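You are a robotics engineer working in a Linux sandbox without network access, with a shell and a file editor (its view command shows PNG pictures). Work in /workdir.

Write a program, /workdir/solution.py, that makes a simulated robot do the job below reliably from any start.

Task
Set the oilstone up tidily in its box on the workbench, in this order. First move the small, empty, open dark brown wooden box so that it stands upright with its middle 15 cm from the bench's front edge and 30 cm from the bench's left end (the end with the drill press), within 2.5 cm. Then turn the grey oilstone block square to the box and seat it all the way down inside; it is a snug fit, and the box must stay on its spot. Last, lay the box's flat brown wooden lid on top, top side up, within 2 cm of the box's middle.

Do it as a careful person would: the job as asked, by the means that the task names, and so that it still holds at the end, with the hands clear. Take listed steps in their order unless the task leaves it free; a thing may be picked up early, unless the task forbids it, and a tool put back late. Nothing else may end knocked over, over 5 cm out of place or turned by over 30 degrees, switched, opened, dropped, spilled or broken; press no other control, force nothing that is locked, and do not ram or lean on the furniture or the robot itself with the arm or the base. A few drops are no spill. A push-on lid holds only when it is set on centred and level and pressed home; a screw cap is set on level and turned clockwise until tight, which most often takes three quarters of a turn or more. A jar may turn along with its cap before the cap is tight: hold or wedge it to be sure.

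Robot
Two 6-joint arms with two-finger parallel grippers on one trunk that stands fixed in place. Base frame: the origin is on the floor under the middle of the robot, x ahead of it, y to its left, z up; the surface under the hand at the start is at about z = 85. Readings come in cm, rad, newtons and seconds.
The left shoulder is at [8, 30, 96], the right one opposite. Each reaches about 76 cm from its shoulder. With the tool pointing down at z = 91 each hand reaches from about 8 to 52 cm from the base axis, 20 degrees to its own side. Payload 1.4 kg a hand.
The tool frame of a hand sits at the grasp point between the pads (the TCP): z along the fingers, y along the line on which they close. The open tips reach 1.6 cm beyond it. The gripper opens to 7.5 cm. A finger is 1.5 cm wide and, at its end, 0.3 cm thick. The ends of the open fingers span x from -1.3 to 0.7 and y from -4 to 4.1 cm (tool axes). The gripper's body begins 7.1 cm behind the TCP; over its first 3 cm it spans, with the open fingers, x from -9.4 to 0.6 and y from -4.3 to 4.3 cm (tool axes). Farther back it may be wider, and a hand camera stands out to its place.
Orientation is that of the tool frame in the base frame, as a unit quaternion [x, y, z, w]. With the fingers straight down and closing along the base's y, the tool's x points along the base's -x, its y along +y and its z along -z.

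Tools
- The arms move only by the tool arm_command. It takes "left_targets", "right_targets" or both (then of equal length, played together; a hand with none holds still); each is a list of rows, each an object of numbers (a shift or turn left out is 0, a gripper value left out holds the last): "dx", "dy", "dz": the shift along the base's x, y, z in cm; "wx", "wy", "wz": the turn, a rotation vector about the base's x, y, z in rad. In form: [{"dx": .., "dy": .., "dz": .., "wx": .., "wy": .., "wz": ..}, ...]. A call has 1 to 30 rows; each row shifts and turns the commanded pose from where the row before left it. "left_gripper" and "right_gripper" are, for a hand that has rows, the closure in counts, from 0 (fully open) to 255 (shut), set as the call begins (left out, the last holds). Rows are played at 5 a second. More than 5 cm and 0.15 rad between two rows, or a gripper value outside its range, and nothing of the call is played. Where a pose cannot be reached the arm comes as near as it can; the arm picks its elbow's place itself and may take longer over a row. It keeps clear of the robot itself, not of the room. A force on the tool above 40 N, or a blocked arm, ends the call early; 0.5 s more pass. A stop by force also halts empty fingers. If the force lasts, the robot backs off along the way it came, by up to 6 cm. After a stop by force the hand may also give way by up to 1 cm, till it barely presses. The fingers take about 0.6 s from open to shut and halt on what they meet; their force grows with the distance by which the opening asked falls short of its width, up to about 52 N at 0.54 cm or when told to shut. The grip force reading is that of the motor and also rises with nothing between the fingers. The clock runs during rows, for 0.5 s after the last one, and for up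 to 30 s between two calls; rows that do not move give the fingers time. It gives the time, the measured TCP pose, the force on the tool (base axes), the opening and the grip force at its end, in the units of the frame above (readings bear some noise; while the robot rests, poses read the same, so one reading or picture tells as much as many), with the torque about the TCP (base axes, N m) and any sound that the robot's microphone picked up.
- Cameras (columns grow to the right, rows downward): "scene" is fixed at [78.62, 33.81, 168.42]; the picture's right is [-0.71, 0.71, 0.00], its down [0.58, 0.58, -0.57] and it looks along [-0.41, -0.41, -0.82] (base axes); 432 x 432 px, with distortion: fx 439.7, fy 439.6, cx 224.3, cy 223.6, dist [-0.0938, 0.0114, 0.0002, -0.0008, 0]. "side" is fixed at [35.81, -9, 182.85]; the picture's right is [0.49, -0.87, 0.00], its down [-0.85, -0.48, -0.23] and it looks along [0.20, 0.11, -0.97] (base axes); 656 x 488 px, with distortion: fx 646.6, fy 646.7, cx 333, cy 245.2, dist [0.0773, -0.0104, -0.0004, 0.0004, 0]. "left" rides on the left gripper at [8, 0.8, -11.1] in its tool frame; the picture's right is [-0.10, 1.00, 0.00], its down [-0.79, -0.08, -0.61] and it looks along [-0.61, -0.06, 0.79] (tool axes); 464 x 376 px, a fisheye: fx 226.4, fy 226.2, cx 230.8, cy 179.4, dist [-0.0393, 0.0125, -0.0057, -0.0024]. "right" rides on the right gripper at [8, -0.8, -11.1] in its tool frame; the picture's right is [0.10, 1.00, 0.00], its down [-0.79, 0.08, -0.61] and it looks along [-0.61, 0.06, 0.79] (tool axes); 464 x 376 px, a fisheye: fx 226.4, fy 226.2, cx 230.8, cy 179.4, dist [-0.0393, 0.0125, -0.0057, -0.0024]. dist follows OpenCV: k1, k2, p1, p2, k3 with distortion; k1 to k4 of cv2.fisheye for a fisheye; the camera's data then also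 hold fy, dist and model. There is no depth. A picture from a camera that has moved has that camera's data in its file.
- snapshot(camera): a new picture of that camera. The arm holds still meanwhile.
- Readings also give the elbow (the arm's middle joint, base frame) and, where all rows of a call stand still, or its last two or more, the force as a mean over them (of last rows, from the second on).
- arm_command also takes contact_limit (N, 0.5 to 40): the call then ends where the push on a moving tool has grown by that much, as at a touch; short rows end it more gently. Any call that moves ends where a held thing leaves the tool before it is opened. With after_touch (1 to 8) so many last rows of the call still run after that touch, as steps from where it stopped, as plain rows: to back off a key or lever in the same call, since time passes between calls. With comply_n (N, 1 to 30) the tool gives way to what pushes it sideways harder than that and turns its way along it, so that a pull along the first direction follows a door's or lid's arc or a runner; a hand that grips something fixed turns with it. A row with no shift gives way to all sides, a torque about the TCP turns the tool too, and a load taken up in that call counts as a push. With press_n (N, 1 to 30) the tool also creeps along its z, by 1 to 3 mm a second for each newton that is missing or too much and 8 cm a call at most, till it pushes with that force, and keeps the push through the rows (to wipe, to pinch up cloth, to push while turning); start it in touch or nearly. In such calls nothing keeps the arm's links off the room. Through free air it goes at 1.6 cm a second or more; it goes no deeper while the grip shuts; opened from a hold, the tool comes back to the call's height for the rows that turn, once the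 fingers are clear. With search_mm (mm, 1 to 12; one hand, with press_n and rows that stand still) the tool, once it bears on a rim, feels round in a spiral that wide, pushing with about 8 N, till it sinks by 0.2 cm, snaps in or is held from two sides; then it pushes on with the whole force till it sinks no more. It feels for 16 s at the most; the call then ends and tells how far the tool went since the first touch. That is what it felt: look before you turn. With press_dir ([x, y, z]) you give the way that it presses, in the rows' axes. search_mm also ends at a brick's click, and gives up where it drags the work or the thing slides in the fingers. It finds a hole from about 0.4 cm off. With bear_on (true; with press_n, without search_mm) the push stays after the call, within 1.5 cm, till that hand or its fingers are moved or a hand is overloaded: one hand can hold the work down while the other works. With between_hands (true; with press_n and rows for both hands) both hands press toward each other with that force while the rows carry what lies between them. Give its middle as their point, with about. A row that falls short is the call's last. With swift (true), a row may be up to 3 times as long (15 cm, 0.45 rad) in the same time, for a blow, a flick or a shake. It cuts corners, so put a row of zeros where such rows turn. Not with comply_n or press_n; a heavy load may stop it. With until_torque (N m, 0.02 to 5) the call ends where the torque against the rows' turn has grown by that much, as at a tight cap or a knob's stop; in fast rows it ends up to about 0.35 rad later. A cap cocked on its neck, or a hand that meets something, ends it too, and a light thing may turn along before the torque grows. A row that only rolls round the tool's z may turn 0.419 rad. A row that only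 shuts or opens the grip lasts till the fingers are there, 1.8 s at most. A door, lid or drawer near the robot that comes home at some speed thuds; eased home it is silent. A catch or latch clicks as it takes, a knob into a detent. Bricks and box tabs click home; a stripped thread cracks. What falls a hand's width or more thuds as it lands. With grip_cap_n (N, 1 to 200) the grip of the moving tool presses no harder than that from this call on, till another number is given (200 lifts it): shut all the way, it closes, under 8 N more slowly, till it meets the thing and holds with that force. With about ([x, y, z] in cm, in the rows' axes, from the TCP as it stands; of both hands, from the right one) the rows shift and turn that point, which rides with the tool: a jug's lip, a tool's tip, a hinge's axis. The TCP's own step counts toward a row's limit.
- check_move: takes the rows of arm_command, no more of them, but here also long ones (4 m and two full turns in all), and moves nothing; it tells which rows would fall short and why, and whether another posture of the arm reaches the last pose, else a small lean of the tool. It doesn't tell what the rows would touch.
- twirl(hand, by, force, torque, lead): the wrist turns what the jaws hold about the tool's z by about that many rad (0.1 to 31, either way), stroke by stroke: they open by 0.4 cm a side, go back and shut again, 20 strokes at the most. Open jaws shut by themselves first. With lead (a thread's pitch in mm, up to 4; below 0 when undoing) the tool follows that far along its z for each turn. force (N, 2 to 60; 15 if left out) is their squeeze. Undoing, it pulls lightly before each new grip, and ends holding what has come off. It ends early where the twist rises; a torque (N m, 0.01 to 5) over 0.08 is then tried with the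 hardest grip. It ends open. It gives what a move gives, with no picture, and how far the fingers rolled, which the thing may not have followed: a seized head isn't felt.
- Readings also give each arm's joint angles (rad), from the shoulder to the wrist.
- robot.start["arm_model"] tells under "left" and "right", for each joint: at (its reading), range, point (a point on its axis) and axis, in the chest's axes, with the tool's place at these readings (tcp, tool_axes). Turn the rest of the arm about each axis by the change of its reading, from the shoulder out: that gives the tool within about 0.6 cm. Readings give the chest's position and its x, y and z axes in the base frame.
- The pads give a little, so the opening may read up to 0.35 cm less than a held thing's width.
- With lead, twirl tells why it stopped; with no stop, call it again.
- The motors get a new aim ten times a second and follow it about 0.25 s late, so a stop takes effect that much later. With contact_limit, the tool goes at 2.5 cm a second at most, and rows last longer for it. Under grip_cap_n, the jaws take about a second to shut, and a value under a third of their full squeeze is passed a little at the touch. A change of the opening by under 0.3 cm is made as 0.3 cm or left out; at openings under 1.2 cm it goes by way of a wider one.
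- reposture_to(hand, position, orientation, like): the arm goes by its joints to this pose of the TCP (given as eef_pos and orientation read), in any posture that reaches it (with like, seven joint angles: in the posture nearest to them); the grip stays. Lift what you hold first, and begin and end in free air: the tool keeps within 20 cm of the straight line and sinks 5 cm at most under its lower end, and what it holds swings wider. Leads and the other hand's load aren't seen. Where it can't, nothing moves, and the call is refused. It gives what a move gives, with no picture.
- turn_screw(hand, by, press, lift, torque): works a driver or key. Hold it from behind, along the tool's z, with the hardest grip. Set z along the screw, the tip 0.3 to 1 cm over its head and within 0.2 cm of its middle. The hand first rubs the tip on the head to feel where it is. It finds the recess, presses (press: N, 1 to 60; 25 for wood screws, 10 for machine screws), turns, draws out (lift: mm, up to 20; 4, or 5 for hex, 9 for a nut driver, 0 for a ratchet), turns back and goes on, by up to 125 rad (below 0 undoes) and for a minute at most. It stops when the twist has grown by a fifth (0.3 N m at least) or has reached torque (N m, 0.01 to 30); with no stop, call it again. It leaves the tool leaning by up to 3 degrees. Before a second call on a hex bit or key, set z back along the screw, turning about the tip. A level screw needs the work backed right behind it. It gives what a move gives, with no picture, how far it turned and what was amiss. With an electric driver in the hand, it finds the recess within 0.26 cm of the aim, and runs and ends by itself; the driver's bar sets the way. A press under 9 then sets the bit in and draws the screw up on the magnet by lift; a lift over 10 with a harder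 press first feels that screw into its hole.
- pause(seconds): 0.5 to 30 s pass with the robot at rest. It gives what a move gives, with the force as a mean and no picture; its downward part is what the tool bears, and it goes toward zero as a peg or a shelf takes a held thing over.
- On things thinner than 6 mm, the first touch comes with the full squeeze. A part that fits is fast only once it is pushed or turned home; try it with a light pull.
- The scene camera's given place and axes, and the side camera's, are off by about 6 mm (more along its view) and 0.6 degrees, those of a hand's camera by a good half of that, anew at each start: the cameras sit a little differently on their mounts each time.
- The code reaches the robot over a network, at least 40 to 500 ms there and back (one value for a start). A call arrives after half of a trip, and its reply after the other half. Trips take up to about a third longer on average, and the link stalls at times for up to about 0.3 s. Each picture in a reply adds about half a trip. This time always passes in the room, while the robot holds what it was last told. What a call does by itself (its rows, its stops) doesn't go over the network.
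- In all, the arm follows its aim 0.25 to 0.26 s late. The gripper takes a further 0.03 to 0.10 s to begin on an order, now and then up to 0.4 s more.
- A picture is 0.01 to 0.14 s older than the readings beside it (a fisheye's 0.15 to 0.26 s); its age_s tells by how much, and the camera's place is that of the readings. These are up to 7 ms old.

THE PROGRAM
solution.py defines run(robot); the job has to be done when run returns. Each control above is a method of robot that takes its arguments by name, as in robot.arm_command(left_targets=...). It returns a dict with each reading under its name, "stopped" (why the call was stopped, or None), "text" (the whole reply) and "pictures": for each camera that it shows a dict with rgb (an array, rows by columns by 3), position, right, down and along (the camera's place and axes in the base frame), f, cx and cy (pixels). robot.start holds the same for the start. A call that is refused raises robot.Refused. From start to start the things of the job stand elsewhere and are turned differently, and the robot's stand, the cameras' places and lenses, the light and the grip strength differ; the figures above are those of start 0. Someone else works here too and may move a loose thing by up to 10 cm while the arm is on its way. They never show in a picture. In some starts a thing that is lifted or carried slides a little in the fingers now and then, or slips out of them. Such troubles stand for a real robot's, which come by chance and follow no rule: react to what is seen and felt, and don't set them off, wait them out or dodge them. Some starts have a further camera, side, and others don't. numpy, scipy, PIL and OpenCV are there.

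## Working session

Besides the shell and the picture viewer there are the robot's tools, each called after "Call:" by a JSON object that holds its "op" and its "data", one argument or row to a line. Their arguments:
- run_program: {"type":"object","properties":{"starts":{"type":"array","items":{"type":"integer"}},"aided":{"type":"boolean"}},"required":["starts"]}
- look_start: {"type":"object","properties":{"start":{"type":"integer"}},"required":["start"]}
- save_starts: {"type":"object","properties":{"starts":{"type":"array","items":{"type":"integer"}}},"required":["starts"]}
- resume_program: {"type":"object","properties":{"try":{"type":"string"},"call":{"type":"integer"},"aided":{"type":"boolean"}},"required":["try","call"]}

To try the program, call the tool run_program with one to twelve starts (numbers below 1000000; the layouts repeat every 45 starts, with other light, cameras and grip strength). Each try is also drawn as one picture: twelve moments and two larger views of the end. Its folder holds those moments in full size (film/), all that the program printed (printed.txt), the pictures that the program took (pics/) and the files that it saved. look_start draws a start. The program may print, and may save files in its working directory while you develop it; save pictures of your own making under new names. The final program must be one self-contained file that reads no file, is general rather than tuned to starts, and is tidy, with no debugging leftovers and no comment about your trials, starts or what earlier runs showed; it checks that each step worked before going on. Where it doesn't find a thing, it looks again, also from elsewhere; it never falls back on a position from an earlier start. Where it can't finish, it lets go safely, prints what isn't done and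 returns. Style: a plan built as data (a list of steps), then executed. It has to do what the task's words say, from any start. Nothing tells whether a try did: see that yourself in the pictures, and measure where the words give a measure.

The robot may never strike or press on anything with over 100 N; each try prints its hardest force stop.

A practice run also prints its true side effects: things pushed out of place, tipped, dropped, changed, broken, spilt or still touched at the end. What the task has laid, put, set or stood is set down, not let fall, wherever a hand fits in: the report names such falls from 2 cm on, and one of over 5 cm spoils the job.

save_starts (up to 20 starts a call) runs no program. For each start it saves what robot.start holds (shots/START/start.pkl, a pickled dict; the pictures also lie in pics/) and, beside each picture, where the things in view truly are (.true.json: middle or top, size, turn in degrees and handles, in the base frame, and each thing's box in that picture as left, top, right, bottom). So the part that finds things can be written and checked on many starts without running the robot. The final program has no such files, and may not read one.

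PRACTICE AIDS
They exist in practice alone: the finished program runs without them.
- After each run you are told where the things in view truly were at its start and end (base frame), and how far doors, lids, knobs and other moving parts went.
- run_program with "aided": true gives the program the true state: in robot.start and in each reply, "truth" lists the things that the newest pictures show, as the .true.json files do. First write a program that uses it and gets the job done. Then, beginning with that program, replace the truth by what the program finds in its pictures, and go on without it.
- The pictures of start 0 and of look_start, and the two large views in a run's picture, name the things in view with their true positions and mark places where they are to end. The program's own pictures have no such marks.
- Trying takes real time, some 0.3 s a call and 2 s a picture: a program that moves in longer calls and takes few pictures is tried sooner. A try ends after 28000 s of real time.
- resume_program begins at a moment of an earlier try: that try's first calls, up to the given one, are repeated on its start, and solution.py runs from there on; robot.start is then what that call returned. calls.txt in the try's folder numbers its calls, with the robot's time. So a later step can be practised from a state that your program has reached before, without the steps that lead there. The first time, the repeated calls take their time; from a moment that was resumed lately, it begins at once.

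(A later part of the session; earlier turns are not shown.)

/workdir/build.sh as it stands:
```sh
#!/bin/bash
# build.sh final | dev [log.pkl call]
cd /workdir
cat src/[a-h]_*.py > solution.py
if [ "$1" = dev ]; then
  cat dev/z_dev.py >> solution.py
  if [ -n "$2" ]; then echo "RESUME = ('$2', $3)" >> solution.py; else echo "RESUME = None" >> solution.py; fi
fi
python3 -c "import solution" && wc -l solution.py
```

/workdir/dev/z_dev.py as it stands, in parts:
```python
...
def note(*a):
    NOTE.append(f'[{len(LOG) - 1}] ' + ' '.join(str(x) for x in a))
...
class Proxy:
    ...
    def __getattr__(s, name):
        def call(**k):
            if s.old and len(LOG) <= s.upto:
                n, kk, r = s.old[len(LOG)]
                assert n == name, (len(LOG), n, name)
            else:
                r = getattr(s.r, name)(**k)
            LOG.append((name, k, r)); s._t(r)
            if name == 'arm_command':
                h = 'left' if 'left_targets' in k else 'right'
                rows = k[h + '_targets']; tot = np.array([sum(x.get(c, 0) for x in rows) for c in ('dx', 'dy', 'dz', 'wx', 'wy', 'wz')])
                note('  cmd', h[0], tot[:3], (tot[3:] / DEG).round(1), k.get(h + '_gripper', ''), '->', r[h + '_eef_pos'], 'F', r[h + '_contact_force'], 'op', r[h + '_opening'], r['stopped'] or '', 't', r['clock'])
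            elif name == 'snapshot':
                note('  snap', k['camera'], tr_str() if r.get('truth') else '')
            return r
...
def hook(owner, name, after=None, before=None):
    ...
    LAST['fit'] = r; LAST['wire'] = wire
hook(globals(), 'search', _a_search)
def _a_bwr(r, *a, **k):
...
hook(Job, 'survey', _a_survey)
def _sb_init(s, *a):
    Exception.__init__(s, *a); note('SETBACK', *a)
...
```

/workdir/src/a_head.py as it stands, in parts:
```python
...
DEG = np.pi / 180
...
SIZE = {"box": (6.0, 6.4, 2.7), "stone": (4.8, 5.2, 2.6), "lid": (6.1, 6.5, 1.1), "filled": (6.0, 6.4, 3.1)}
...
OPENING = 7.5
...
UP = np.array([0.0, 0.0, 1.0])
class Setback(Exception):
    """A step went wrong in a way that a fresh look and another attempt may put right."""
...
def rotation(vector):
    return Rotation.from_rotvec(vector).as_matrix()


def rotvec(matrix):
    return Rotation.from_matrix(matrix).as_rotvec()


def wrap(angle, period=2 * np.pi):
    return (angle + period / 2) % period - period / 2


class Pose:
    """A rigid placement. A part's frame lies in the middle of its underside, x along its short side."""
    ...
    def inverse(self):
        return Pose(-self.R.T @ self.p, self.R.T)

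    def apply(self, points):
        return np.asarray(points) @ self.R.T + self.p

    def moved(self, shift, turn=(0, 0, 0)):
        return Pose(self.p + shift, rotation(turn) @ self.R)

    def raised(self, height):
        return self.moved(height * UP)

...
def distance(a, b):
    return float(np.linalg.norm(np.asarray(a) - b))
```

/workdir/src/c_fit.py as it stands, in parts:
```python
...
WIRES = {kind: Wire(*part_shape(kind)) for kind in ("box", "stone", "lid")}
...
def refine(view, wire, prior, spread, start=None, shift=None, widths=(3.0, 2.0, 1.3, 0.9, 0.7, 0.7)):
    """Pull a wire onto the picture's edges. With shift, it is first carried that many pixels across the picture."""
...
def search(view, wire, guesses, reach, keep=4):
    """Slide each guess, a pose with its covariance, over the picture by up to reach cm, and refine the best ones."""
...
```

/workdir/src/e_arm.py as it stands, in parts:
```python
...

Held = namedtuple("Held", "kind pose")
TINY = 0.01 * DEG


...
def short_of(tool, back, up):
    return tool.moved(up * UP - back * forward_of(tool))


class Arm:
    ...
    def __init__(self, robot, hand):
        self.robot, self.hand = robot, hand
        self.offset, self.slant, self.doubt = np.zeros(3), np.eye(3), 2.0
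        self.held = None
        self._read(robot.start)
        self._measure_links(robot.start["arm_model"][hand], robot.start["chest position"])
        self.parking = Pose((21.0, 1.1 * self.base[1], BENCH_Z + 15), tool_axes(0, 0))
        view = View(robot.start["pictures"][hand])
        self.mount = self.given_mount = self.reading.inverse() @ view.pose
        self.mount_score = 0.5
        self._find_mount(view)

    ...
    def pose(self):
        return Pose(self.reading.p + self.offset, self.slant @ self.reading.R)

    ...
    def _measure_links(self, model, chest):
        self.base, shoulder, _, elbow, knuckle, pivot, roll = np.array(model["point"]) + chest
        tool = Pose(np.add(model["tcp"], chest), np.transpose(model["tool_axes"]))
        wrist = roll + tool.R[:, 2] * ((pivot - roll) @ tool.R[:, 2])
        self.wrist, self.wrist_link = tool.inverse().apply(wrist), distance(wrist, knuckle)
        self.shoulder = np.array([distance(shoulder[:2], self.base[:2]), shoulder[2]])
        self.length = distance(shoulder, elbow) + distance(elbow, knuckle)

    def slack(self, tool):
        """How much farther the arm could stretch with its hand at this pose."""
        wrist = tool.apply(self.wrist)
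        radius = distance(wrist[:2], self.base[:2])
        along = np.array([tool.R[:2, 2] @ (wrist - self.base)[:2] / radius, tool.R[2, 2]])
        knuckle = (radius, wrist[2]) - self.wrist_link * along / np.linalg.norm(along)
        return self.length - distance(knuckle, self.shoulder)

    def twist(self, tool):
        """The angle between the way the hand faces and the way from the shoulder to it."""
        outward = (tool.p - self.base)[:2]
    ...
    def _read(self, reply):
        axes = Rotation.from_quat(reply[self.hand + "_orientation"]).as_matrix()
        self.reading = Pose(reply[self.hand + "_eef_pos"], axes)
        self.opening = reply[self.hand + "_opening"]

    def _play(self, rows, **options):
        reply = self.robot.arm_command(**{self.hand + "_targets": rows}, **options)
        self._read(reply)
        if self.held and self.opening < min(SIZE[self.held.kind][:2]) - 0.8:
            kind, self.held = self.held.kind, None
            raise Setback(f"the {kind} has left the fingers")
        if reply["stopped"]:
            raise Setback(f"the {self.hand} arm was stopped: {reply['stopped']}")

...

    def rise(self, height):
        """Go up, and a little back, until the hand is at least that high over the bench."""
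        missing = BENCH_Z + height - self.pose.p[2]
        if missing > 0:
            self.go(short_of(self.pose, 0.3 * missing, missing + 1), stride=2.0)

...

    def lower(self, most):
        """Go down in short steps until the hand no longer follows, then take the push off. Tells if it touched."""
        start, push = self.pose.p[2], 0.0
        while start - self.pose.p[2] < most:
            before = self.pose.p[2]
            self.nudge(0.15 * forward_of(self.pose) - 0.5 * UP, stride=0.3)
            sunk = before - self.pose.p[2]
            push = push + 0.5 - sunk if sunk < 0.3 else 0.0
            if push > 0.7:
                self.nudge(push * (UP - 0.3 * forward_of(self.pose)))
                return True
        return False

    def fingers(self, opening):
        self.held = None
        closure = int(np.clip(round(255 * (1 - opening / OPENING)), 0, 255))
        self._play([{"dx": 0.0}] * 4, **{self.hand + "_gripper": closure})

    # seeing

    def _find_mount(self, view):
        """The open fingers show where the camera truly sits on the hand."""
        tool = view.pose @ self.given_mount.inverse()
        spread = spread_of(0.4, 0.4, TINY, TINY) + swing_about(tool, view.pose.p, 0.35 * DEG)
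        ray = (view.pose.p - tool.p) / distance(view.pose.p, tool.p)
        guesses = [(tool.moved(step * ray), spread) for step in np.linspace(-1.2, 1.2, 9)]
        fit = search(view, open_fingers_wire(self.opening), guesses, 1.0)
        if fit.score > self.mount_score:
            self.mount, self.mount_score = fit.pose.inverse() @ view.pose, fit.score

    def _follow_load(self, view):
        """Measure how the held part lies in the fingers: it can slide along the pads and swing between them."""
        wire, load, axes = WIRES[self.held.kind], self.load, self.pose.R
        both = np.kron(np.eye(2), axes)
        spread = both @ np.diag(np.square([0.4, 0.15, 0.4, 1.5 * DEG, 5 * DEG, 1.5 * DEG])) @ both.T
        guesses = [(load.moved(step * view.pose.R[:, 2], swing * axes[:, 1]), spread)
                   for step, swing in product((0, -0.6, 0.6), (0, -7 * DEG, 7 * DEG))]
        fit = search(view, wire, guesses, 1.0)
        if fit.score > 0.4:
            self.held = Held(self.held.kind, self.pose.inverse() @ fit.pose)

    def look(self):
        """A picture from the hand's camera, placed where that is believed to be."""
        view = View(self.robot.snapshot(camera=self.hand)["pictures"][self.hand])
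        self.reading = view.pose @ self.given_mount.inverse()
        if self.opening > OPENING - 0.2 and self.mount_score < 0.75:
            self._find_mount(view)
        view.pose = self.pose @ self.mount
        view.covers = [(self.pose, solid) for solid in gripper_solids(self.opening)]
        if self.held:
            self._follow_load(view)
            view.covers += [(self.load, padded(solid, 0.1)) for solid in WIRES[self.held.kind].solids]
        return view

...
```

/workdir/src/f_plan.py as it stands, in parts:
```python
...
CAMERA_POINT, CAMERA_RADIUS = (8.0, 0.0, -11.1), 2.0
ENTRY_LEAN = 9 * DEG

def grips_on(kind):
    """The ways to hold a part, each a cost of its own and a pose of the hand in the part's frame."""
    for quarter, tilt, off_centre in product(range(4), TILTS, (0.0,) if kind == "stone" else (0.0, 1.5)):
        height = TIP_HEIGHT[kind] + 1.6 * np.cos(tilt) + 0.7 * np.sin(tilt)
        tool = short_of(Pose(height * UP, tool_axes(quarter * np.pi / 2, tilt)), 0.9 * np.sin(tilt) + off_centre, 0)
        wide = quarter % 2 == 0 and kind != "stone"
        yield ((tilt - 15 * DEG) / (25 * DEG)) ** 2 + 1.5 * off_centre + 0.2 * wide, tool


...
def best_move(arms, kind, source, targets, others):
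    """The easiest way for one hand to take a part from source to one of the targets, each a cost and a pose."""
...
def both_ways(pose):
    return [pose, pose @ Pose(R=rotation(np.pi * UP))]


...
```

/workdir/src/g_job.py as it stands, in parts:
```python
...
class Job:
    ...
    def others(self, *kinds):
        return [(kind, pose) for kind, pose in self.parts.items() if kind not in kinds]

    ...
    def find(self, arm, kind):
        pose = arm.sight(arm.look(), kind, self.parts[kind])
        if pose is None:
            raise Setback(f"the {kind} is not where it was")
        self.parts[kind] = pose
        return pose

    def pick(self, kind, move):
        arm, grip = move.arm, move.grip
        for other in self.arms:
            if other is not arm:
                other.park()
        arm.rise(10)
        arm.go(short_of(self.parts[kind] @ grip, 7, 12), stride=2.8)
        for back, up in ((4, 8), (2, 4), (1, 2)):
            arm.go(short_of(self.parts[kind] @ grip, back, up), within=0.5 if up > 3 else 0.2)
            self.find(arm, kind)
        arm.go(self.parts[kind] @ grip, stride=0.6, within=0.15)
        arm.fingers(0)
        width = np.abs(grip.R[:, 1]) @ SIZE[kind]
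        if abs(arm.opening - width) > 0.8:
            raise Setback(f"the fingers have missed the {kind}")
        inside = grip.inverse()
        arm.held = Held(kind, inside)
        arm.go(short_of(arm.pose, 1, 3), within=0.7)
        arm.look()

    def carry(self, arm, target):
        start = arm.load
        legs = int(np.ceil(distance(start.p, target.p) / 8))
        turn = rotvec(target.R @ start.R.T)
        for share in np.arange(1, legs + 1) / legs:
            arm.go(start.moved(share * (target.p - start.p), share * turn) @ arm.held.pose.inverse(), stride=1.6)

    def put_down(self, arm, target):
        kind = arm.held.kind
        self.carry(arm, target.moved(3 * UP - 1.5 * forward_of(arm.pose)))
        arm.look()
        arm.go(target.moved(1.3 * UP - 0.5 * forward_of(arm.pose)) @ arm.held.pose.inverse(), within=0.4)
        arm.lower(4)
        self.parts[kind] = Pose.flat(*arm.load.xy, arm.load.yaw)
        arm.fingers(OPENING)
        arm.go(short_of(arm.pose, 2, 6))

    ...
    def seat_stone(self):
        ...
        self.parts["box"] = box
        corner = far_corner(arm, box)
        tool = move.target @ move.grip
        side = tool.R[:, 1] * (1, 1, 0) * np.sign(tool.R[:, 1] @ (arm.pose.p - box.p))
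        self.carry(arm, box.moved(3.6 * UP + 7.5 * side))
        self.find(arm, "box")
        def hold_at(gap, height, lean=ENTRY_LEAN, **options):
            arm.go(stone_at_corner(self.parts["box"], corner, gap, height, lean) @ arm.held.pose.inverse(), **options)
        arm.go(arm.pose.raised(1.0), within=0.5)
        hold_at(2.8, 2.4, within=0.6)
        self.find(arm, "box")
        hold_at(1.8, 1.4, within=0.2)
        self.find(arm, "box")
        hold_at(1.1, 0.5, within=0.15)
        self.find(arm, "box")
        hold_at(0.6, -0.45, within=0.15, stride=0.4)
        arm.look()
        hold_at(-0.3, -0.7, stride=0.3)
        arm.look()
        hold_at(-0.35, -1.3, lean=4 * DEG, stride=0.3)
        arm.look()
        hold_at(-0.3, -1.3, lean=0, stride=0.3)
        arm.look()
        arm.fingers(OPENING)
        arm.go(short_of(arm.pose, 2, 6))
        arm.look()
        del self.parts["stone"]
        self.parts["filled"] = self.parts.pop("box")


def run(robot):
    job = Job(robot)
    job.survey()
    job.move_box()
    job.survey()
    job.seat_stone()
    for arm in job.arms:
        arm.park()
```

View /workdir/v/a.png

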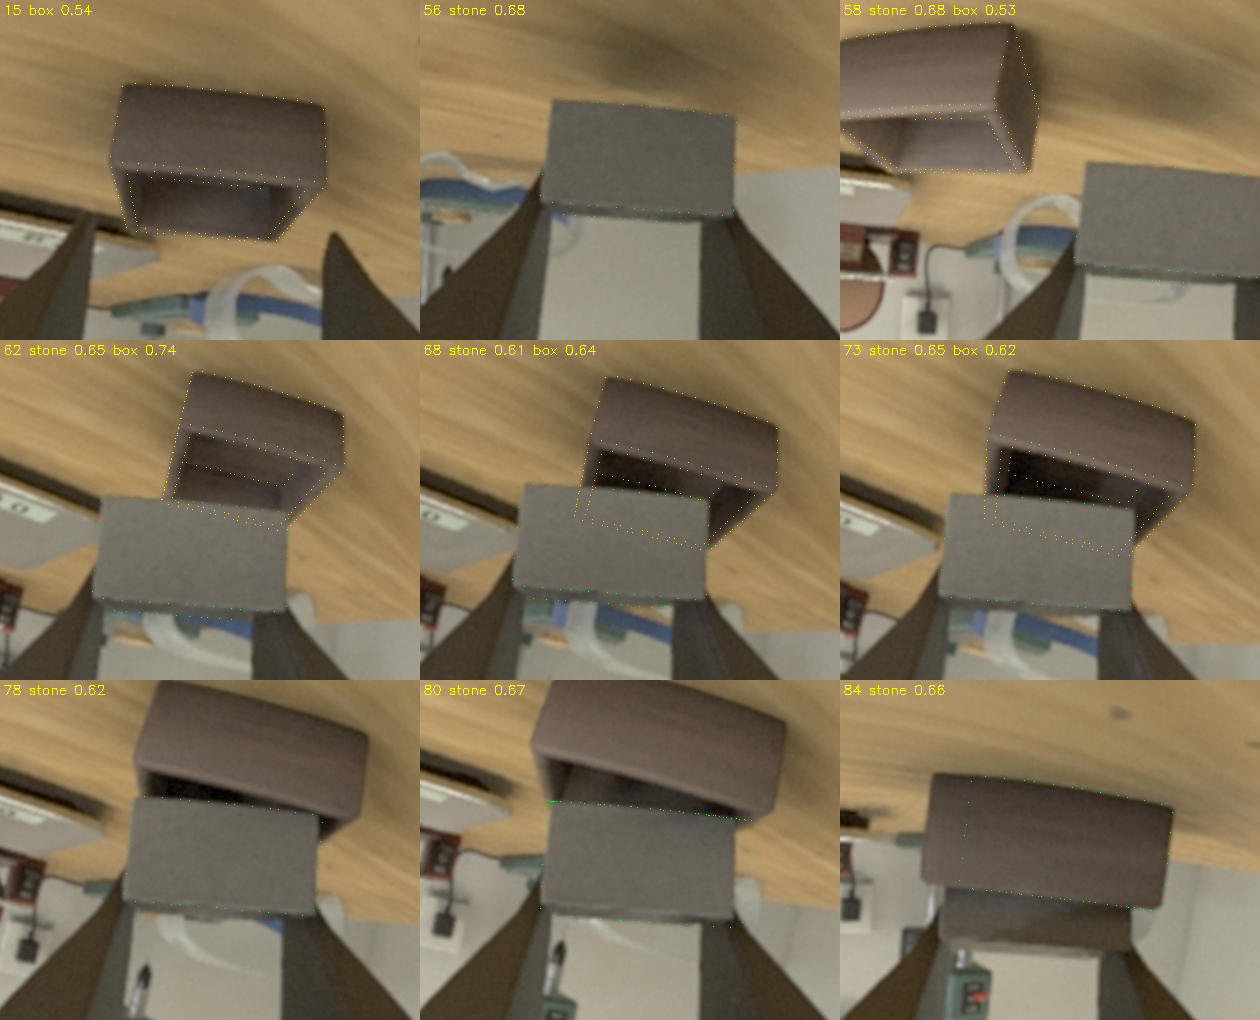

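```bash
cd /workdir && python3 - <<'EOF'
s=open('src/e_arm.py').read()
s=s.replace('''Held = namedtuple("Held", "kind pose")
TINY = 0.01 * DEG
''','''Held = namedtuple("Held", "kind pose score")
TINY = 0.01 * DEG
JOINT_PLAY = np.array([0.003, 0.014, 0.007, 0.006, 0.004, 0.003])
''')
s=s.replace('''        self.held = None
        self._read(robot.start)''','''        self.held, self.play_used = None, np.zeros(6)
        self._read(robot.start)''')
s=s.replace('''        self.length = distance(shoulder, elbow) + distance(elbow, knuckle)
''','''        self.length = distance(shoulder, elbow) + distance(elbow, knuckle)
        self.hinges = [(index, np.add(model["point"][index], chest), np.array(axis), model["at"][index])
                       for index, axis in enumerate(model["axis"]) if any(axis)]

    def _jacobian(self):
        link, columns = Pose(), []
        for index, point, axis, zero in self.hinges:
            columns.append(np.r_[np.cross(link.R @ axis, self.reading.p - link.apply(point)), link.R @ axis])
            turn = rotation(axis * (self.joints[index] - zero))
            link = link @ Pose(point - turn @ point, turn)
        return np.transpose(columns)
''')
s=s.replace('''        self.opening = reply[self.hand + "_opening"]
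''','''        self.opening, self.joints = reply[self.hand + "_opening"], reply[self.hand + "_joint angles"]
''')
a=s.index('    def _play('); b=s.index('    def rise(')
s=s[:a]+'''    def _command(self, motions, **options):
        rows = [dict(zip(("dx", "dy", "dz", "wx", "wy", "wz"), map(float, motion))) for motion in motions]
        reply = self.robot.arm_command(**{self.hand + "_targets": rows}, **options)
        self._read(reply)
        if self.held and self.opening < min(SIZE[self.held.kind][:2]) - 0.8:
            kind, self.held = self.held.kind, None
            raise Setback(f"the {kind} has left the fingers")
        if reply["stopped"]:
            raise Setback(f"the {self.hand} arm was stopped: {reply['stopped']}")

    def nudge(self, shift, turn=(0, 0, 0), stride=1.0, take_up=True):
        """Shift and turn the arm's aim, by about stride cm a row.

        Friction holds a joint that is to reverse until its aim has crossed a dead band. A first row takes that up.
        """
        motion, jacobian = np.r_[shift, turn], self._jacobian()
        rates = np.linalg.pinv(jacobian) @ motion
        play = np.where(take_up & (np.abs(rates) > 0.002), JOINT_PLAY * np.sign(rates) - self.play_used, 0)
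        length = max(np.linalg.norm(shift), 20 * np.linalg.norm(turn))
        count = int(np.clip(np.ceil(length / stride), 1, 28))
        self.doubt = min(self.doubt + 0.05 * length, 2.0)
        self._command([jacobian @ play] + [motion / count] * count + [np.zeros(6)])
        rates = np.linalg.pinv(self._jacobian()) @ motion
        self.play_used = np.clip(self.play_used + play + rates, -JOINT_PLAY, JOINT_PLAY)

    def go(self, target, stride=1.0, within=None):
        """Move straight to a pose. With within, correct what is missed until the hand is that near."""
        for attempt in range(5):
            shift = target.p - self.pose.p
            turn = rotvec(self.slant.T @ target.R @ self.reading.R.T)
            miss = max(np.linalg.norm(shift), 8 * np.linalg.norm(turn))
            if attempt and (within is None or miss < within):
                return
            if attempt > 1 and miss > 1.0:
                raise Setback(f"the {self.hand} hand does not get where it should")
            self.nudge(shift, turn, stride)

'''+s[b:]
a=s.index('    def lower('); b=s.index('    # seeing')
s=s[:a]+'''    def lower(self, most):
        """Go down in short steps until the hand no longer follows, then take the push off. Tells if it touched."""
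        start, push = self.pose, 0.0
        while start.p[2] - self.pose.p[2] < most:
            before = self.pose.p
            self.nudge(np.r_[0.5 * (start.xy - before[:2]), -0.45], stride=0.3)
            sunk = before[2] - self.pose.p[2]
            push = push + 0.45 - sunk if sunk < 0.25 else 0.0
            if push > 0.7:
                self.nudge(push * UP, take_up=False)
                return True
        return False

    def open(self):
        self.held = None
        self._command(np.zeros((4, 6)), **{self.hand + "_gripper": 0})

    def grasp(self, kind, part):
        """Shut the fingers on a part, which they centre and square between them."""
        self._command(np.zeros((4, 6)), **{self.hand + "_gripper": 255})
        inside = self.pose.inverse() @ part
        axis = np.argmax(np.abs(inside.R[1]))
        if abs(self.opening - SIZE[kind][axis]) > 0.8:
            raise Setback(f"the fingers have missed the {kind}")
        squared = rotation(np.cross(inside.R[:, axis], (0, np.sign(inside.R[1, axis]), 0))) @ inside.R
        self.held = Held(kind, Pose(inside.p * (1, 0, 1), squared), None)

'''+s[b:]
a=s.index('    def _follow_load('); b=s.index('    def look(')
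s=s[:a]+'''    def _follow_load(self, view):
        """Check how the held part lies in the fingers: it can slide along the pads and swing between them."""
        wire, load, axes = WIRES[self.held.kind], self.load, np.kron(np.eye(2), self.pose.R)

        def spread(slide, swing):
            return axes @ np.diag(np.square([slide, 0.1, slide, 0.7 * DEG, swing, 0.7 * DEG])) @ axes.T

        if self.held.score is None:
            fit = search(view, wire, [(load, spread(0.15, 1 * DEG))], 0.4)
        else:
            fit = refine(view, wire, load, spread(0.03, 0.2 * DEG), widths=(0.9, 0.7))
            if fit.score > 0.7 * self.held.score:
                return
        if fit.score < 0.7 * (self.held.score or 0.6):
            guesses = [(load.moved(step * view.pose.R[:, 2], swing * self.pose.R[:, 1]), spread(0.4, 4 * DEG))
                       for step, swing in product((0, -0.6, 0.6), (0, -7 * DEG, 7 * DEG))]
            slid = search(view, wire, guesses, 1.2)
            fit = slid if slid.score > fit.score + 0.12 else fit
        if fit.score > 0.4:
            self.held = Held(self.held.kind, self.pose.inverse() @ fit.pose, fit.score)

'''+s[b:]
open('src/e_arm.py','w').write(s)

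s=open('src/f_plan.py').read()
s=s.replace('ENTRY_LEAN = 9 * DEG','ENTRY_LEAN = 8 * DEG')
s=s.replace('''        wide = quarter % 2 == 0 and kind != "stone"
        yield ((tilt - 15 * DEG) / (25 * DEG)) ** 2 + 1.5 * off_centre + 0.2 * wide, tool
''','''        if kind == "stone":
            yield ((tilt - 20 * DEG) / (14 * DEG)) ** 2, tool
        else:
            yield ((tilt - 15 * DEG) / (25 * DEG)) ** 2 + 1.5 * off_centre + 0.2 * (quarter % 2 == 0), tool
''')
open('src/f_plan.py','w').write(s)

s=open('src/g_job.py').read()
a=s.index('        arm.fingers(0)'); b=s.index('        arm.go(short_of(arm.pose, 1, 3)')
s=s[:a]+'        arm.grasp(kind, self.parts[kind])\n'+s[b:]
s=s.replace('arm.fingers(OPENING)','arm.open()')
a=s.index('        arm.go(arm.pose.raised(1.0), within=0.5)'); b=s.index('        arm.open()\n        arm.go(short_of(arm.pose, 2, 6))\n        arm.look()')
s=s[:a]+'''        arm.go(arm.pose.raised(1.0), within=0.5)
        hold_at(2.2, 2.0, within=0.6)
        self.find(arm, "box")
        hold_at(1.2, 1.0, within=0.2)
        self.find(arm, "box")
        hold_at(0.7, 0.35, within=0.15)
        self.find(arm, "box")
        hold_at(0.6, -0.4, within=0.15, stride=0.4)
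        arm.look()
        hold_at(-0.3, -0.5, stride=0.3)
        arm.look()
        hold_at(-0.35, -1.2, lean=7 * DEG, stride=0.3)
        arm.look()
        hold_at(-0.3, -1.1, lean=0, stride=0.5)
        arm.look()
        arm.lower(1.2)
        arm.look()
'''+s[b:]
s=s.replace('''        self.parts["filled"] = self.parts.pop("box")
''','''        self.parts["filled"] = self.parts.pop("box")
        self.find(arm, "filled")

    def lay_lid(self):
        move = best_move(self.arms, "lid", self.parts["lid"], [(0, w.raised(3.1)) for w in both_ways(self.parts["filled"])], self.others("lid", "filled"))
        arm = move.arm
        self.pick("lid", move)
        box = min(both_ways(self.parts["filled"]), key=lambda way: abs(wrap(way.yaw - move.target.yaw)))
        self.parts["filled"] = box
        arm.go(arm.pose.raised(2.0), within=0.5)
        tool = move.target @ move.grip
        side = tool.R[:, 1] * (1, 1, 0) * np.sign(tool.R[:, 1] @ (arm.pose.p - box.p))
        self.carry(arm, box.moved(4.6 * UP + 7.5 * side))
        self.find(arm, "filled")
        arm.go(self.parts["filled"].raised(5.0) @ arm.held.pose.inverse(), within=0.3)
        self.find(arm, "filled")
        arm.go(self.parts["filled"].raised(3.7) @ arm.held.pose.inverse(), within=0.2)
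        arm.lower(3)
        arm.look()
        arm.open()
        arm.go(short_of(arm.pose, 2, 6))
        arm.look()
''')
s=s.replace('''    job.seat_stone()
''','''    job.seat_stone()
    job.lay_lid()
''')
open('src/g_job.py','w').write(s)
s=open('dev/z_dev.py').read()
s=s.replace("hook(globals(), 'search', _a_search)","hook(globals(), 'search', _a_search); hook(globals(), 'refine', _a_search)")
s=s.replace("""def _sb_init""","""def _a_go(r, arm, target, **k):
    if k.get('within'): note('   miss', target.p - arm.pose.p, (rotvec(target.R @ arm.pose.R.T) / DEG).round(1))
hook(Arm, 'go', _a_go)
def _sb_init""")
s=s.replace("rows = k[h + '_targets']; tot = np.array([sum(x.get(c, 0) for x in rows)","rows = k[h + '_targets']; tot = np.array([sum(x.get(c, 0) for x in rows[1:])")
open('dev/z_dev.py','w').write(s)
EOF
./build.sh dev
```

```text
1012 solution.py
```

Call:
{"op": "run_program", "data": {
  "starts": [7,12],
  "aided": true
}}

```text
start 7: the program ran to its end; ended at 128 s after 93 calls; force stops 0; side effects: none; picture: runs/006_start7/film.png
truly, at the start (base frame, cm): oilstone box middle [59.4, -14.7, 86.3], turned -50.0 degrees; workbench left end top [53.0, 11.0, 85.0], turned -90.0 degrees; oilstone middle [53.7, 17.6, 86.3], turned -143.0 degrees; oilstone box top [59.4, -14.7, 85.5], turned -50.0 degrees; oilstone box lid middle [52.9, -28.0, 85.5], turned -69.0 degrees; raw lid casting middle [68.0, -26.5, 85.7], turned -90.0 degrees; lid blank middle [68.0, -36.0, 85.5], turned -90.0 degrees; lid blank middle [69.5, -31.5, 85.5], turned -90.0 degrees; raw lid casting middle [69.5, -22.5, 85.7], turned -90.0 degrees; needle file middle [66.7, -46.5, 85.1], turned -86.0 degrees; mixing cup middle [71.0, -17.5, 87.4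], turned -90.0 degrees; safety goggles middle [75.0, 20.0, 88.7], turned -75.0 degrees; stirring stick middle [75.0, -26.5, 85.1], turned -82.0 degrees; silicone lid mould middle [73.0, -45.0, 86.6], turned -90.0 degrees; kitchen scale tare button middle [69.5, -7.5, 86.9], slid to -0.0 (shut 0.0, open 0.2); part-a resin bottle middle [81.5, -35.0, 90.6], turned -80.0 degrees
truly, at the end (base frame, cm): oilstone box middle [55.3, 1.8, 86.3], turned -29.0 degrees; workbench left end top [53.0, 11.0, 85.0], turned -90.0 degrees; oilstone middle [55.3, 1.9, 86.8], turned 150.0 degrees; oilstone box top [55.3, 1.8, 85.5], turned -29.0 degrees; oilstone box lid middle [52.9, -28.0, 85.5], turned -69.0 degrees; raw lid casting middle [68.0, -26.5, 85.7], turned -90.0 degrees; lid blank middle [68.0, -36.0, 85.5], turned -90.0 degrees; lid blank middle [69.5, -31.5, 85.5], turned -90.0 degrees; raw lid casting middle [69.5, -22.5, 85.7], turned -90.0 degrees; mixing cup middle [71.0, -17.5, 87.4], turned -90.0 degrees; stirring stick middle [75.0, -26.5, 85.1], turned -82.0 degrees; needle file middle [66.7, -46.5, 85.1], turned -86.0 degrees; silicone lid mould middle [73.0, -45.0, 86.6], turned -90.0 degrees; kitchen scale tare button middle [69.5, -7.5, 86.9], slid to -0.0 (shut 0.0, open 0.2); part-a resin bottle middle [81.5, -35.0, 90.6], turned -80.0 degrees; part-a bottle cap middle [81.5, -35.0, 95.8], turned -80.0 degrees
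truly, parts that move: kitchen scale tare button slides from 0 (shut) to 2 (open) mm: -0 at the start, -0 to -0 on the way, -0 at the end; drill press switch turns from -24 (shut) to 24 (open) degrees: -24 at the start, -24 to -24 on the way, -24 at the end; drill chuck turns from 0 (shut) to 360 (open) degrees: 0 at the start, 0 to 0 on the way, 0 at the end; drill quill slides from 0 (shut) to 34 (open) mm: -0 at the start, -0 to -0 on the way, -0 at the end; drill feed lever turns from 0 (shut) to 80 (open) degrees: -0 at the start, -0 to -0 on the way, -0 at the end; disc sander switch turns from -24 (shut) to 24 (open) degrees: -24 at the start, -24 to -24 on the way, -24 at the end
arm.go(short_of(self.parts[kind] @ grip, back, up), within=0.5 if up > 3 else 0.2)
    ~~~~~~^^^^^^^^^^^^^^^^^^^^^^^^^^^^^^^^^^^^^^^^^^^^^^^^^^^^^^^^^^^^^^^^^^^^^^^^^^^^
  File "solution.py", line 965, in g
    r = f(*a, **k)
  File "solution.py", line 592, in go
    raise Setback(f"the {self.hand} hand does not get where it should")
<run_path>.Setback: the right hand does not get where it should

calls 94 setbacks ['[93] SETBACK the right hand does not get where it should']

start 12: the program ran to its end; ended at 165 s after 113 calls; force stops 0; side effects: none; picture: runs/006_start12/film.png
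truly, at the start (base frame, cm): oilstone box middle [55.8, -5.3, 86.3], turned -168.0 degrees; workbench left end top [53.0, 16.0, 85.0], turned -90.0 degrees; oilstone middle [53.2, 21.2, 86.3], turned 81.0 degrees; oilstone box top [55.8, -5.3, 85.5], turned -168.0 degrees; oilstone box lid middle [44.5, -28.7, 85.5], turned -32.0 degrees; lid blank middle [68.0, -31.0, 85.5], turned -90.0 degrees; raw lid casting middle [68.0, -21.5, 85.7], turned -90.0 degrees; needle file middle [66.7, -41.5, 85.1], turned -86.0 degrees; lid blank middle [69.5, -26.5, 85.5], turned -90.0 degrees; raw lid casting middle [69.5, -17.5, 85.7], turned -90.0 degrees; safety goggles middle [75.0, 25.0, 88.7], turned -75.0 degrees; silicone lid mould middle [73.0, -40.0, 86.6], turned -90.0 degrees; mixing cup middle [71.0, -12.5, 87.4], turned -90.0 degrees; stirring stick middle [75.0, -21.5, 85.1], turned -82.0 degrees; kitchen scale tare button middle [69.5, -2.5, 86.9], slid to -0.0 (shut 0.0, open 0.2); red marking pen middle [73.7, -52.4, 85.3], turned 136.0 degrees
truly, at the end (base frame, cm): oilstone box middle [56.0, 8.0, 86.3], turned -130.0 degrees; workbench left end top [53.0, 16.0, 85.0], turned -90.0 degrees; oilstone middle [56.0, 8.1, 86.8], turned 50.0 degrees; oilstone box top [56.0, 8.0, 85.5], turned -130.0 degrees; oilstone box lid middle [56.0, 8.0, 88.2], turned 50.0 degrees
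truly, parts that move: kitchen scale tare button slides from 0 (shut) to 2 (open) mm: -0 at the start, -0 to -0 on the way, -0 at the end; drill press switch turns from -24 (shut) to 24 (open) degrees: -24 at the start, -24 to -24 on the way, -24 at the end; drill chuck turns from 0 (shut) to 360 (open) degrees: 0 at the start, 0 to 0 on the way, 0 at the end; drill quill slides from 0 (shut) to 34 (open) mm: -0 at the start, -0 to -0 on the way, -0 at the end; drill feed lever turns from 0 (shut) to 80 (open) degrees: -0 at the start, -0 to -0 on the way, -0 at the end; disc sander switch turns from -24 (shut) to 24 (open) degrees: -24 at the start, -24 to -24 on the way, -24 at the end
calls 114 setbacks []
```

```bash
cd /workdir && cat > nt.sh <<'EOF'
#!/bin/bash
# nt.sh run from to : compact notes
awk -v a=${2:-0} -v b=${3:-9999} '{n=substr($1,2)+0; if(n>=a&&n<=b) print}' runs/$1/notes.txt | sed -E 's/ F \[[^]]*\]//; s/ t [0-9.]+$//; s/  +/ /g; s/\[ /[/g; s/ \]/]/g; s/, /,/g' | cut -c1-170
EOF
chmod +x nt.sh; ./nt.sh 006_start7 36 93
```

```text
[36] snap left box:[55.1,3.0,86.3],-28,t0 stone:[53.7,17.6,86.3],-143,t0 lid:[52.9,-28.0,85.5],-69,t0
[36] SIGHT left stone sc 0.85 n 24 d [0.35 0.33 -0.54] rot [1.5 2.2 -0.5] off [-0.81 -0.02 0.46] slant [-1.5 -2.2 0.]
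[37] cmd l [2.07 1.14 -4.71] [1.3 2.6 -0.9] -> [52.14,16.68,91.29] op 7.49 
[37] miss [-0.1 -0.11 0.27] [-0. 0.1 -0.2]
[38] snap left box:[55.1,3.0,86.3],-28,t0 stone:[53.7,17.6,86.3],-143,t0 lid:[52.9,-28.0,85.5],-69,t0
[38] SIGHT left stone sc 0.84 n 24 d [-0. -0.03 -0.] rot [0.1 -0.1 0.2] off [-0.79 0.02 0.47] slant [-1.6 -2.1 0.]
[39] cmd l [0.7 0.44 -1.71] [-0. -0.1 0.] -> [52.66,17.15,89.34] op 7.49 
[40] cmd l [0.17 -0.04 0.21] [-0.2 -0.7 0.4] -> [52.62,17.19,89.25] op 7.49 
[41] cmd l [0.21 -0.08 0.3] [-0. -0.2 0.1] -> [52.93,17.08,89.68] op 7.49 
[41] miss [-0.1 0.03 -0.13] [0. 0.1 0.]
[42] snap left box:[55.1,3.0,86.3],-28,t0 stone:[53.7,17.6,86.3],-143,t0 lid:[52.9,-28.0,85.5],-69,t0
[42] SIGHT left stone sc 0.83 n 24 d [0.02 0. 0.04] rot [-0.1 -0.3 -0.1] off [-0.78 0.01 0.44] slant [-1.5 -1.8 0.]
[43] cmd l [0.7 0.62 -2.12] [-0.2 -0.1 -0.1] -> [53.66,17.64,87.65] op 7.49 
[43] miss [-0.03 0.07 -0.06] [0. -0.2 -0.4]
[44] cmd l [0. 0. 0.] [0. 0. 0.] 255 -> [53.64,17.67,87.47] op 5.15 
[45] cmd l [-0.8 -0.6 3.] [0. -0. 0.] -> [52.5,17.25,89.96] op 5.15 
[45] miss [0.34 -0.18 0.51] [-0.4 -1.5 0.3]
[46] snap left box:[55.1,3.0,86.3],-28,t0 stone:[52.6,17.4,88.7],-143,t2 lid:[52.9,-28.0,85.5],-69,t0
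[46] LOAD stone sc 0.72 n 16 d [0.04 0.02 -0.12] rot [0.1 1.1 0.] at [52.04 17.61 87.57] y36.3 l2.4
[47] cmd l [3.01 -3.7 0.51] [-1.6 -0.3 -32.5] -> [55.1,13.39,90.28] op 5.15 
[48] cmd l [3.61 -3.46 0.72] [-0.8 -1.6 -32.2] -> [58.92,9.81,91.73] op 5.15 
[49] snap left box:[55.1,3.0,86.3],-28,t0 stone:[58.9,9.3,90.7],152,t1 lid:[52.9,-28.0,85.5],-69,t0
[49] LOAD stone sc 0.55 n 16 d [0. 0. 0.] rot [0. 0. 0.] at [58.62 9.51 89.34] y-28.6 l1.2
[49] SIGHT left box sc 0.62 n 55 d [0.19 -0.26 -0.22] rot [-0.3 -1.2 -0.] off [-0.82 0.23 0.63] slant [-1.2 -0.6 0.]
[50] cmd l [0. 0. 1.] [-0. 0. -0.] -> [59.09,9.77,93.02] op 5.15 
[50] miss [-0.19 0.03 -0.29] [0.2 0.1 -0.1]
[51] cmd l [-4.63 -4.29 -0.4] [12. 2.4 -0.4] -> [54.29,5.51,93.22] op 5.15 
[52] cmd l [0.17 -0.03 -0.6] [0.4 0.2 0.8] -> [54.32,5.56,93.1] op 5.15 
[52] miss [0.14 -0.08 -0.48] [-0.1 0.4 -0.]
[53] snap left box:[55.1,3.0,86.3],-28,t0 stone:[54.4,5.5,91.9],153,t11 lid:[52.9,-28.0,85.5],-69,t0
[53] LOAD stone sc 0.64 n 16 d [0. 0. 0.] rot [0. 0. 0.] at [53.81 6.15 90.88] y-28.6 l11.5
[53] SIGHT left box sc 0.60 n 37 d [-0.16 0.07 0.06] rot [-0.1 0.8 -0.6] off [-0.79 0.15 0.55] slant [-1.1 -1.4 0.]
[54] cmd l [0.54 -1.4 -1.41] [-0.4 1.2 -0.6] -> [54.91,4.23,91.55] op 5.15 
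[54] miss [-0.08 -0.02 0.15] [0.3 0.2 -0.3]
[55] snap left box:[55.1,3.0,86.3],-28,t0 stone:[54.9,4.2,90.3],152,t11 lid:[52.9,-28.0,85.5],-69,t0
[55] LOAD stone sc 0.64 n 16 d [0. 0. 0.] rot [0. 0. 0.] at [54.43 4.71 89.22] y-29.0 l11.1
[55] SIGHT left box sc 0.61 n 27 d [-0.02 0.01 0.11] rot [-0.5 -0.7 0.5] off [-0.69 0.08 0.46] slant [-0.6 -0.8 0.]
[56] cmd l [0.03 -0.68 -0.39] [-0.3 -0.5 0.2] -> [54.8,3.65,90.98] op 5.15 
[57] cmd l [0.12 -0.06 0.16] [-0.4 -0.7 0.5] -> [55.09,3.49,91.09] op 5.15 
[58] cmd l [-0.17 0.1 0.05] [0.3 0.5 -0.2] -> [55.07,3.5,91.77] op 5.15 
[59] cmd l [-0.15 0.09 -0.63] [0.2 0.4 -0.1] -> [54.81,3.68,90.78] op 5.15 
[60] cmd l [0.11 -0.09 0.36] [-0. -0.3 -0.2] -> [55.02,3.54,91.69] op 5.15 
[60] miss [-0.1 0.05 -0.55] [0. 0.4 0.2]
[61] snap left box:[55.1,3.0,86.3],-28,t0 stone:[55.0,3.4,90.4],152,t10 lid:[52.9,-28.0,85.5],-69,t0
[61] LOAD stone sc 0.57 n 16 d [0. 0. 0.] rot [0. 0. 0.] at [54.66 3.91 89.28] y-28.9 l11.4
[61] SIGHT left box sc 0.65 n 30 d [0.03 -0.04 0.01] rot [-0.2 0.6 -0.9] off [-0.79 0.09 0.44] slant [-0.4 -1.3 0.]
[62] cmd l [0.08 -0.08 -1.27] [-0.4 1. -0.7] -> [55.18,3.55,90.6] op 5.15 
[63] cmd l [-0.11 -0.1 -0.2] [0.2 0.4 -0.5] -> [55.14,3.38,90.64] op 5.15 
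[64] cmd l [-0.07 0.07 -0.24] [0.1 0.2 0.1] -> [55.37,3.34,90.32] op 5.15 
[65] cmd l [-0.3 0.11 0.08] [0.4 0.8 -0.] -> [55.3,3.35,90.36] op 5.15 
[66] cmd l [-0.23 0.1 0.04] [0.2 0.3 0.2] -> [55.16,3.43,90.41] op 5.15 
[66] miss [-0.09 0.02 -0.01] [0. 0.2 -0.1]
[67] snap left box:[55.0,3.1,86.3],-28,t0 stone:[55.2,3.2,88.9],151,t9 lid:[52.9,-28.0,85.5],-69,t0
[67] LOAD stone sc 0.66 n 16 d [0.07 -0. 0.26] rot [-0.3 -2.1 0.1] at [54.75 3.81 87.73] y-29.7 l10.2
[68] cmd l [0.32 -1.25 0.17] [0.8 2.2 0.2] -> [55.14,2.84,90.31] op 5.15 
[69] snap left box:[55.0,3.0,86.3],-28,t0 stone:[55.1,2.9,88.8],152,t12 lid:[52.9,-28.0,85.5],-69,t0
[69] LOAD stone sc 0.62 n 16 d [0. 0. 0.] rot [0. 0. 0.] at [54.53 3.35 87.61] y-29.5 l12.8
[70] cmd l [0.34 -0.66 -0.5] [-2.5 -1.7 -0.2] -> [55.21,2.0,89.53] op 5.15 
[71] snap left box:[55.2,2.1,86.3],-29,t0 stone:[55.2,1.9,87.9],152,t9 lid:[52.9,-28.0,85.5],-69,t0
[71] LOAD stone sc 0.44 n 17 d [-0. -0. 0.02] rot [-0. 0.2 -0.1] at [54.67 2.34 86.8] y-29.6 l10.0
[72] cmd l [0.08 0.85 -0.22] [-9.5 -3.2 0.1] -> [55.2,2.54,89.11] op 5.15 
[73] snap left box:[55.1,1.9,86.3],-29,t0 stone:[55.1,2.0,87.6],151,t1 lid:[52.9,-28.0,85.5],-69,t0
[73] LOAD stone sc 0.42 n 20 d [-0.47 0.13 -1.16] rot [-0.2 3.9 0.2] at [54.59 2.65 87.63] y-29.9 l4.3
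[74] cmd l [0. 0. -0.45] [0. 0. 0.] -> [55.4,2.44,88.99] op 5.15 
[75] cmd l [-0.12 0.05 -0.45] [0. 0. 0.] -> [55.41,2.46,89.02] op 5.15 
[76] cmd l [0. 0. 0.82] [0. 0. 0.] -> [55.35,2.5,89.09] op 5.15 
[77] snap left box:[55.3,1.8,86.3],-29,t0 stone:[55.3,1.9,87.6],151,t1 lid:[52.9,-28.0,85.5],-69,t0
[77] LOAD stone sc 0.36 n 20 d [0. 0. 0.] rot [0. 0. 0.] at [54.8 2.59 87.61] y-29.9 l3.2
[78] cmd l [0. 0. 0.] [0. 0. 0.] 0 -> [55.35,2.5,89.12] op 7.49 
[79] cmd l [-1.74 0.99 6.] [0. -0. 0.] -> [53.91,3.4,95.67] op 7.49 
[80] snap left box:[55.3,1.8,86.3],-29,t0 stone:[55.3,1.9,86.8],150,t0 lid:[52.9,-28.0,85.5],-69,t0
[81] snap left box:[55.3,1.8,86.3],-29,t0 stone:[55.3,1.9,86.8],150,t0 lid:[52.9,-28.0,85.5],-69,t0
[81] SIGHT left filled sc 0.82 n 40 d [0.31 -0.95 -0.08] rot [0.2 -0.1 -0.7] off [-1.1 1.09 0.52] slant [-0.7 -1.3 0.]
[81] PICK lid right cost 1.8 tilt 40 twist 18 slack 16.9 -> twist 26 slack 3.5 [54.78 3.22 88.1] y149.6 l0.0
[82] cmd l [-32.85 29.59 4.36] [10.9 37.9 28.3] -> [21.29,33.1,100.63] op 7.49 
[83] cmd r [24.19 2.71 -1.75] [7.3 -38.7 19.4] -> [45.53,-30.65,98.65] op 7.46 
[84] cmd r [2.62 1.15 -3.77] [0.1 -0.8 0.4] -> [48.3,-29.42,94.91] op 7.46 
[84] miss [-0.15 -0.08 -0.03] [-0. -0. -0.7]
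[85] snap right box:[55.3,1.8,86.3],-29,t0 stone:[55.3,1.9,86.8],150,t0 lid:[52.9,-28.0,85.5],-69,t0
[85] SIGHT right lid sc 0.83 n 27 d [1.86 0.36 -0.48] rot [-4.1 -5.3 88.2] off [-0.73 -0.22 1.07] slant [-0.7 6. 0.]
[86] cmd r [5.7 -0.77 -5.14] [-4. -5.5 87.6] -> [53.24,-30.01,90.44] op 7.46 
[87] cmd r [0.75 -0.13 -0.64] [-0.4 1. 8.9] -> [53.14,-29.92,89.73] op 7.46 
[88] cmd r [0.85 -0.22 0.07] [-0.2 1.5 6.4] -> [53.11,-29.94,89.68] op 7.46 
[89] cmd r [0.88 -0.2 0.12] [-0. 1.7 5.8] -> [53.12,-29.82,89.65] op 7.46 
[90] cmd r [0.87 -0.32 0.15] [-0. 1.8 5.6] -> [53.12,-29.72,89.64] op 7.46 
[90] miss [0.87 -0.42 0.16] [0.6 2.1 5.2]
[91] snap right box:[55.3,1.8,86.3],-29,t0 stone:[55.3,1.9,86.8],150,t0 lid:[52.9,-28.0,85.5],-69,t0
[91] SIGHT right lid sc 0.71 n 27 d [-1.24 1.22 0.12] rot [-2.1 6.3 2.5] off [-0.1 -1.66 0.92] slant [1.5 -0.3 0.1]
[92] cmd r [0.03 1.85 -1.72] [-2.1 8.5 7.6] -> [53.09,-29.37,89.51] op 7.46 
[93] cmd r [0.02 1.63 -1.56] [-1.6 8.1 6.9] -> [52.96,-29.2,89.26] op 7.46 
[93] SETBACK the right hand does not get where it should
[93] Traceback (most recent call last):
```

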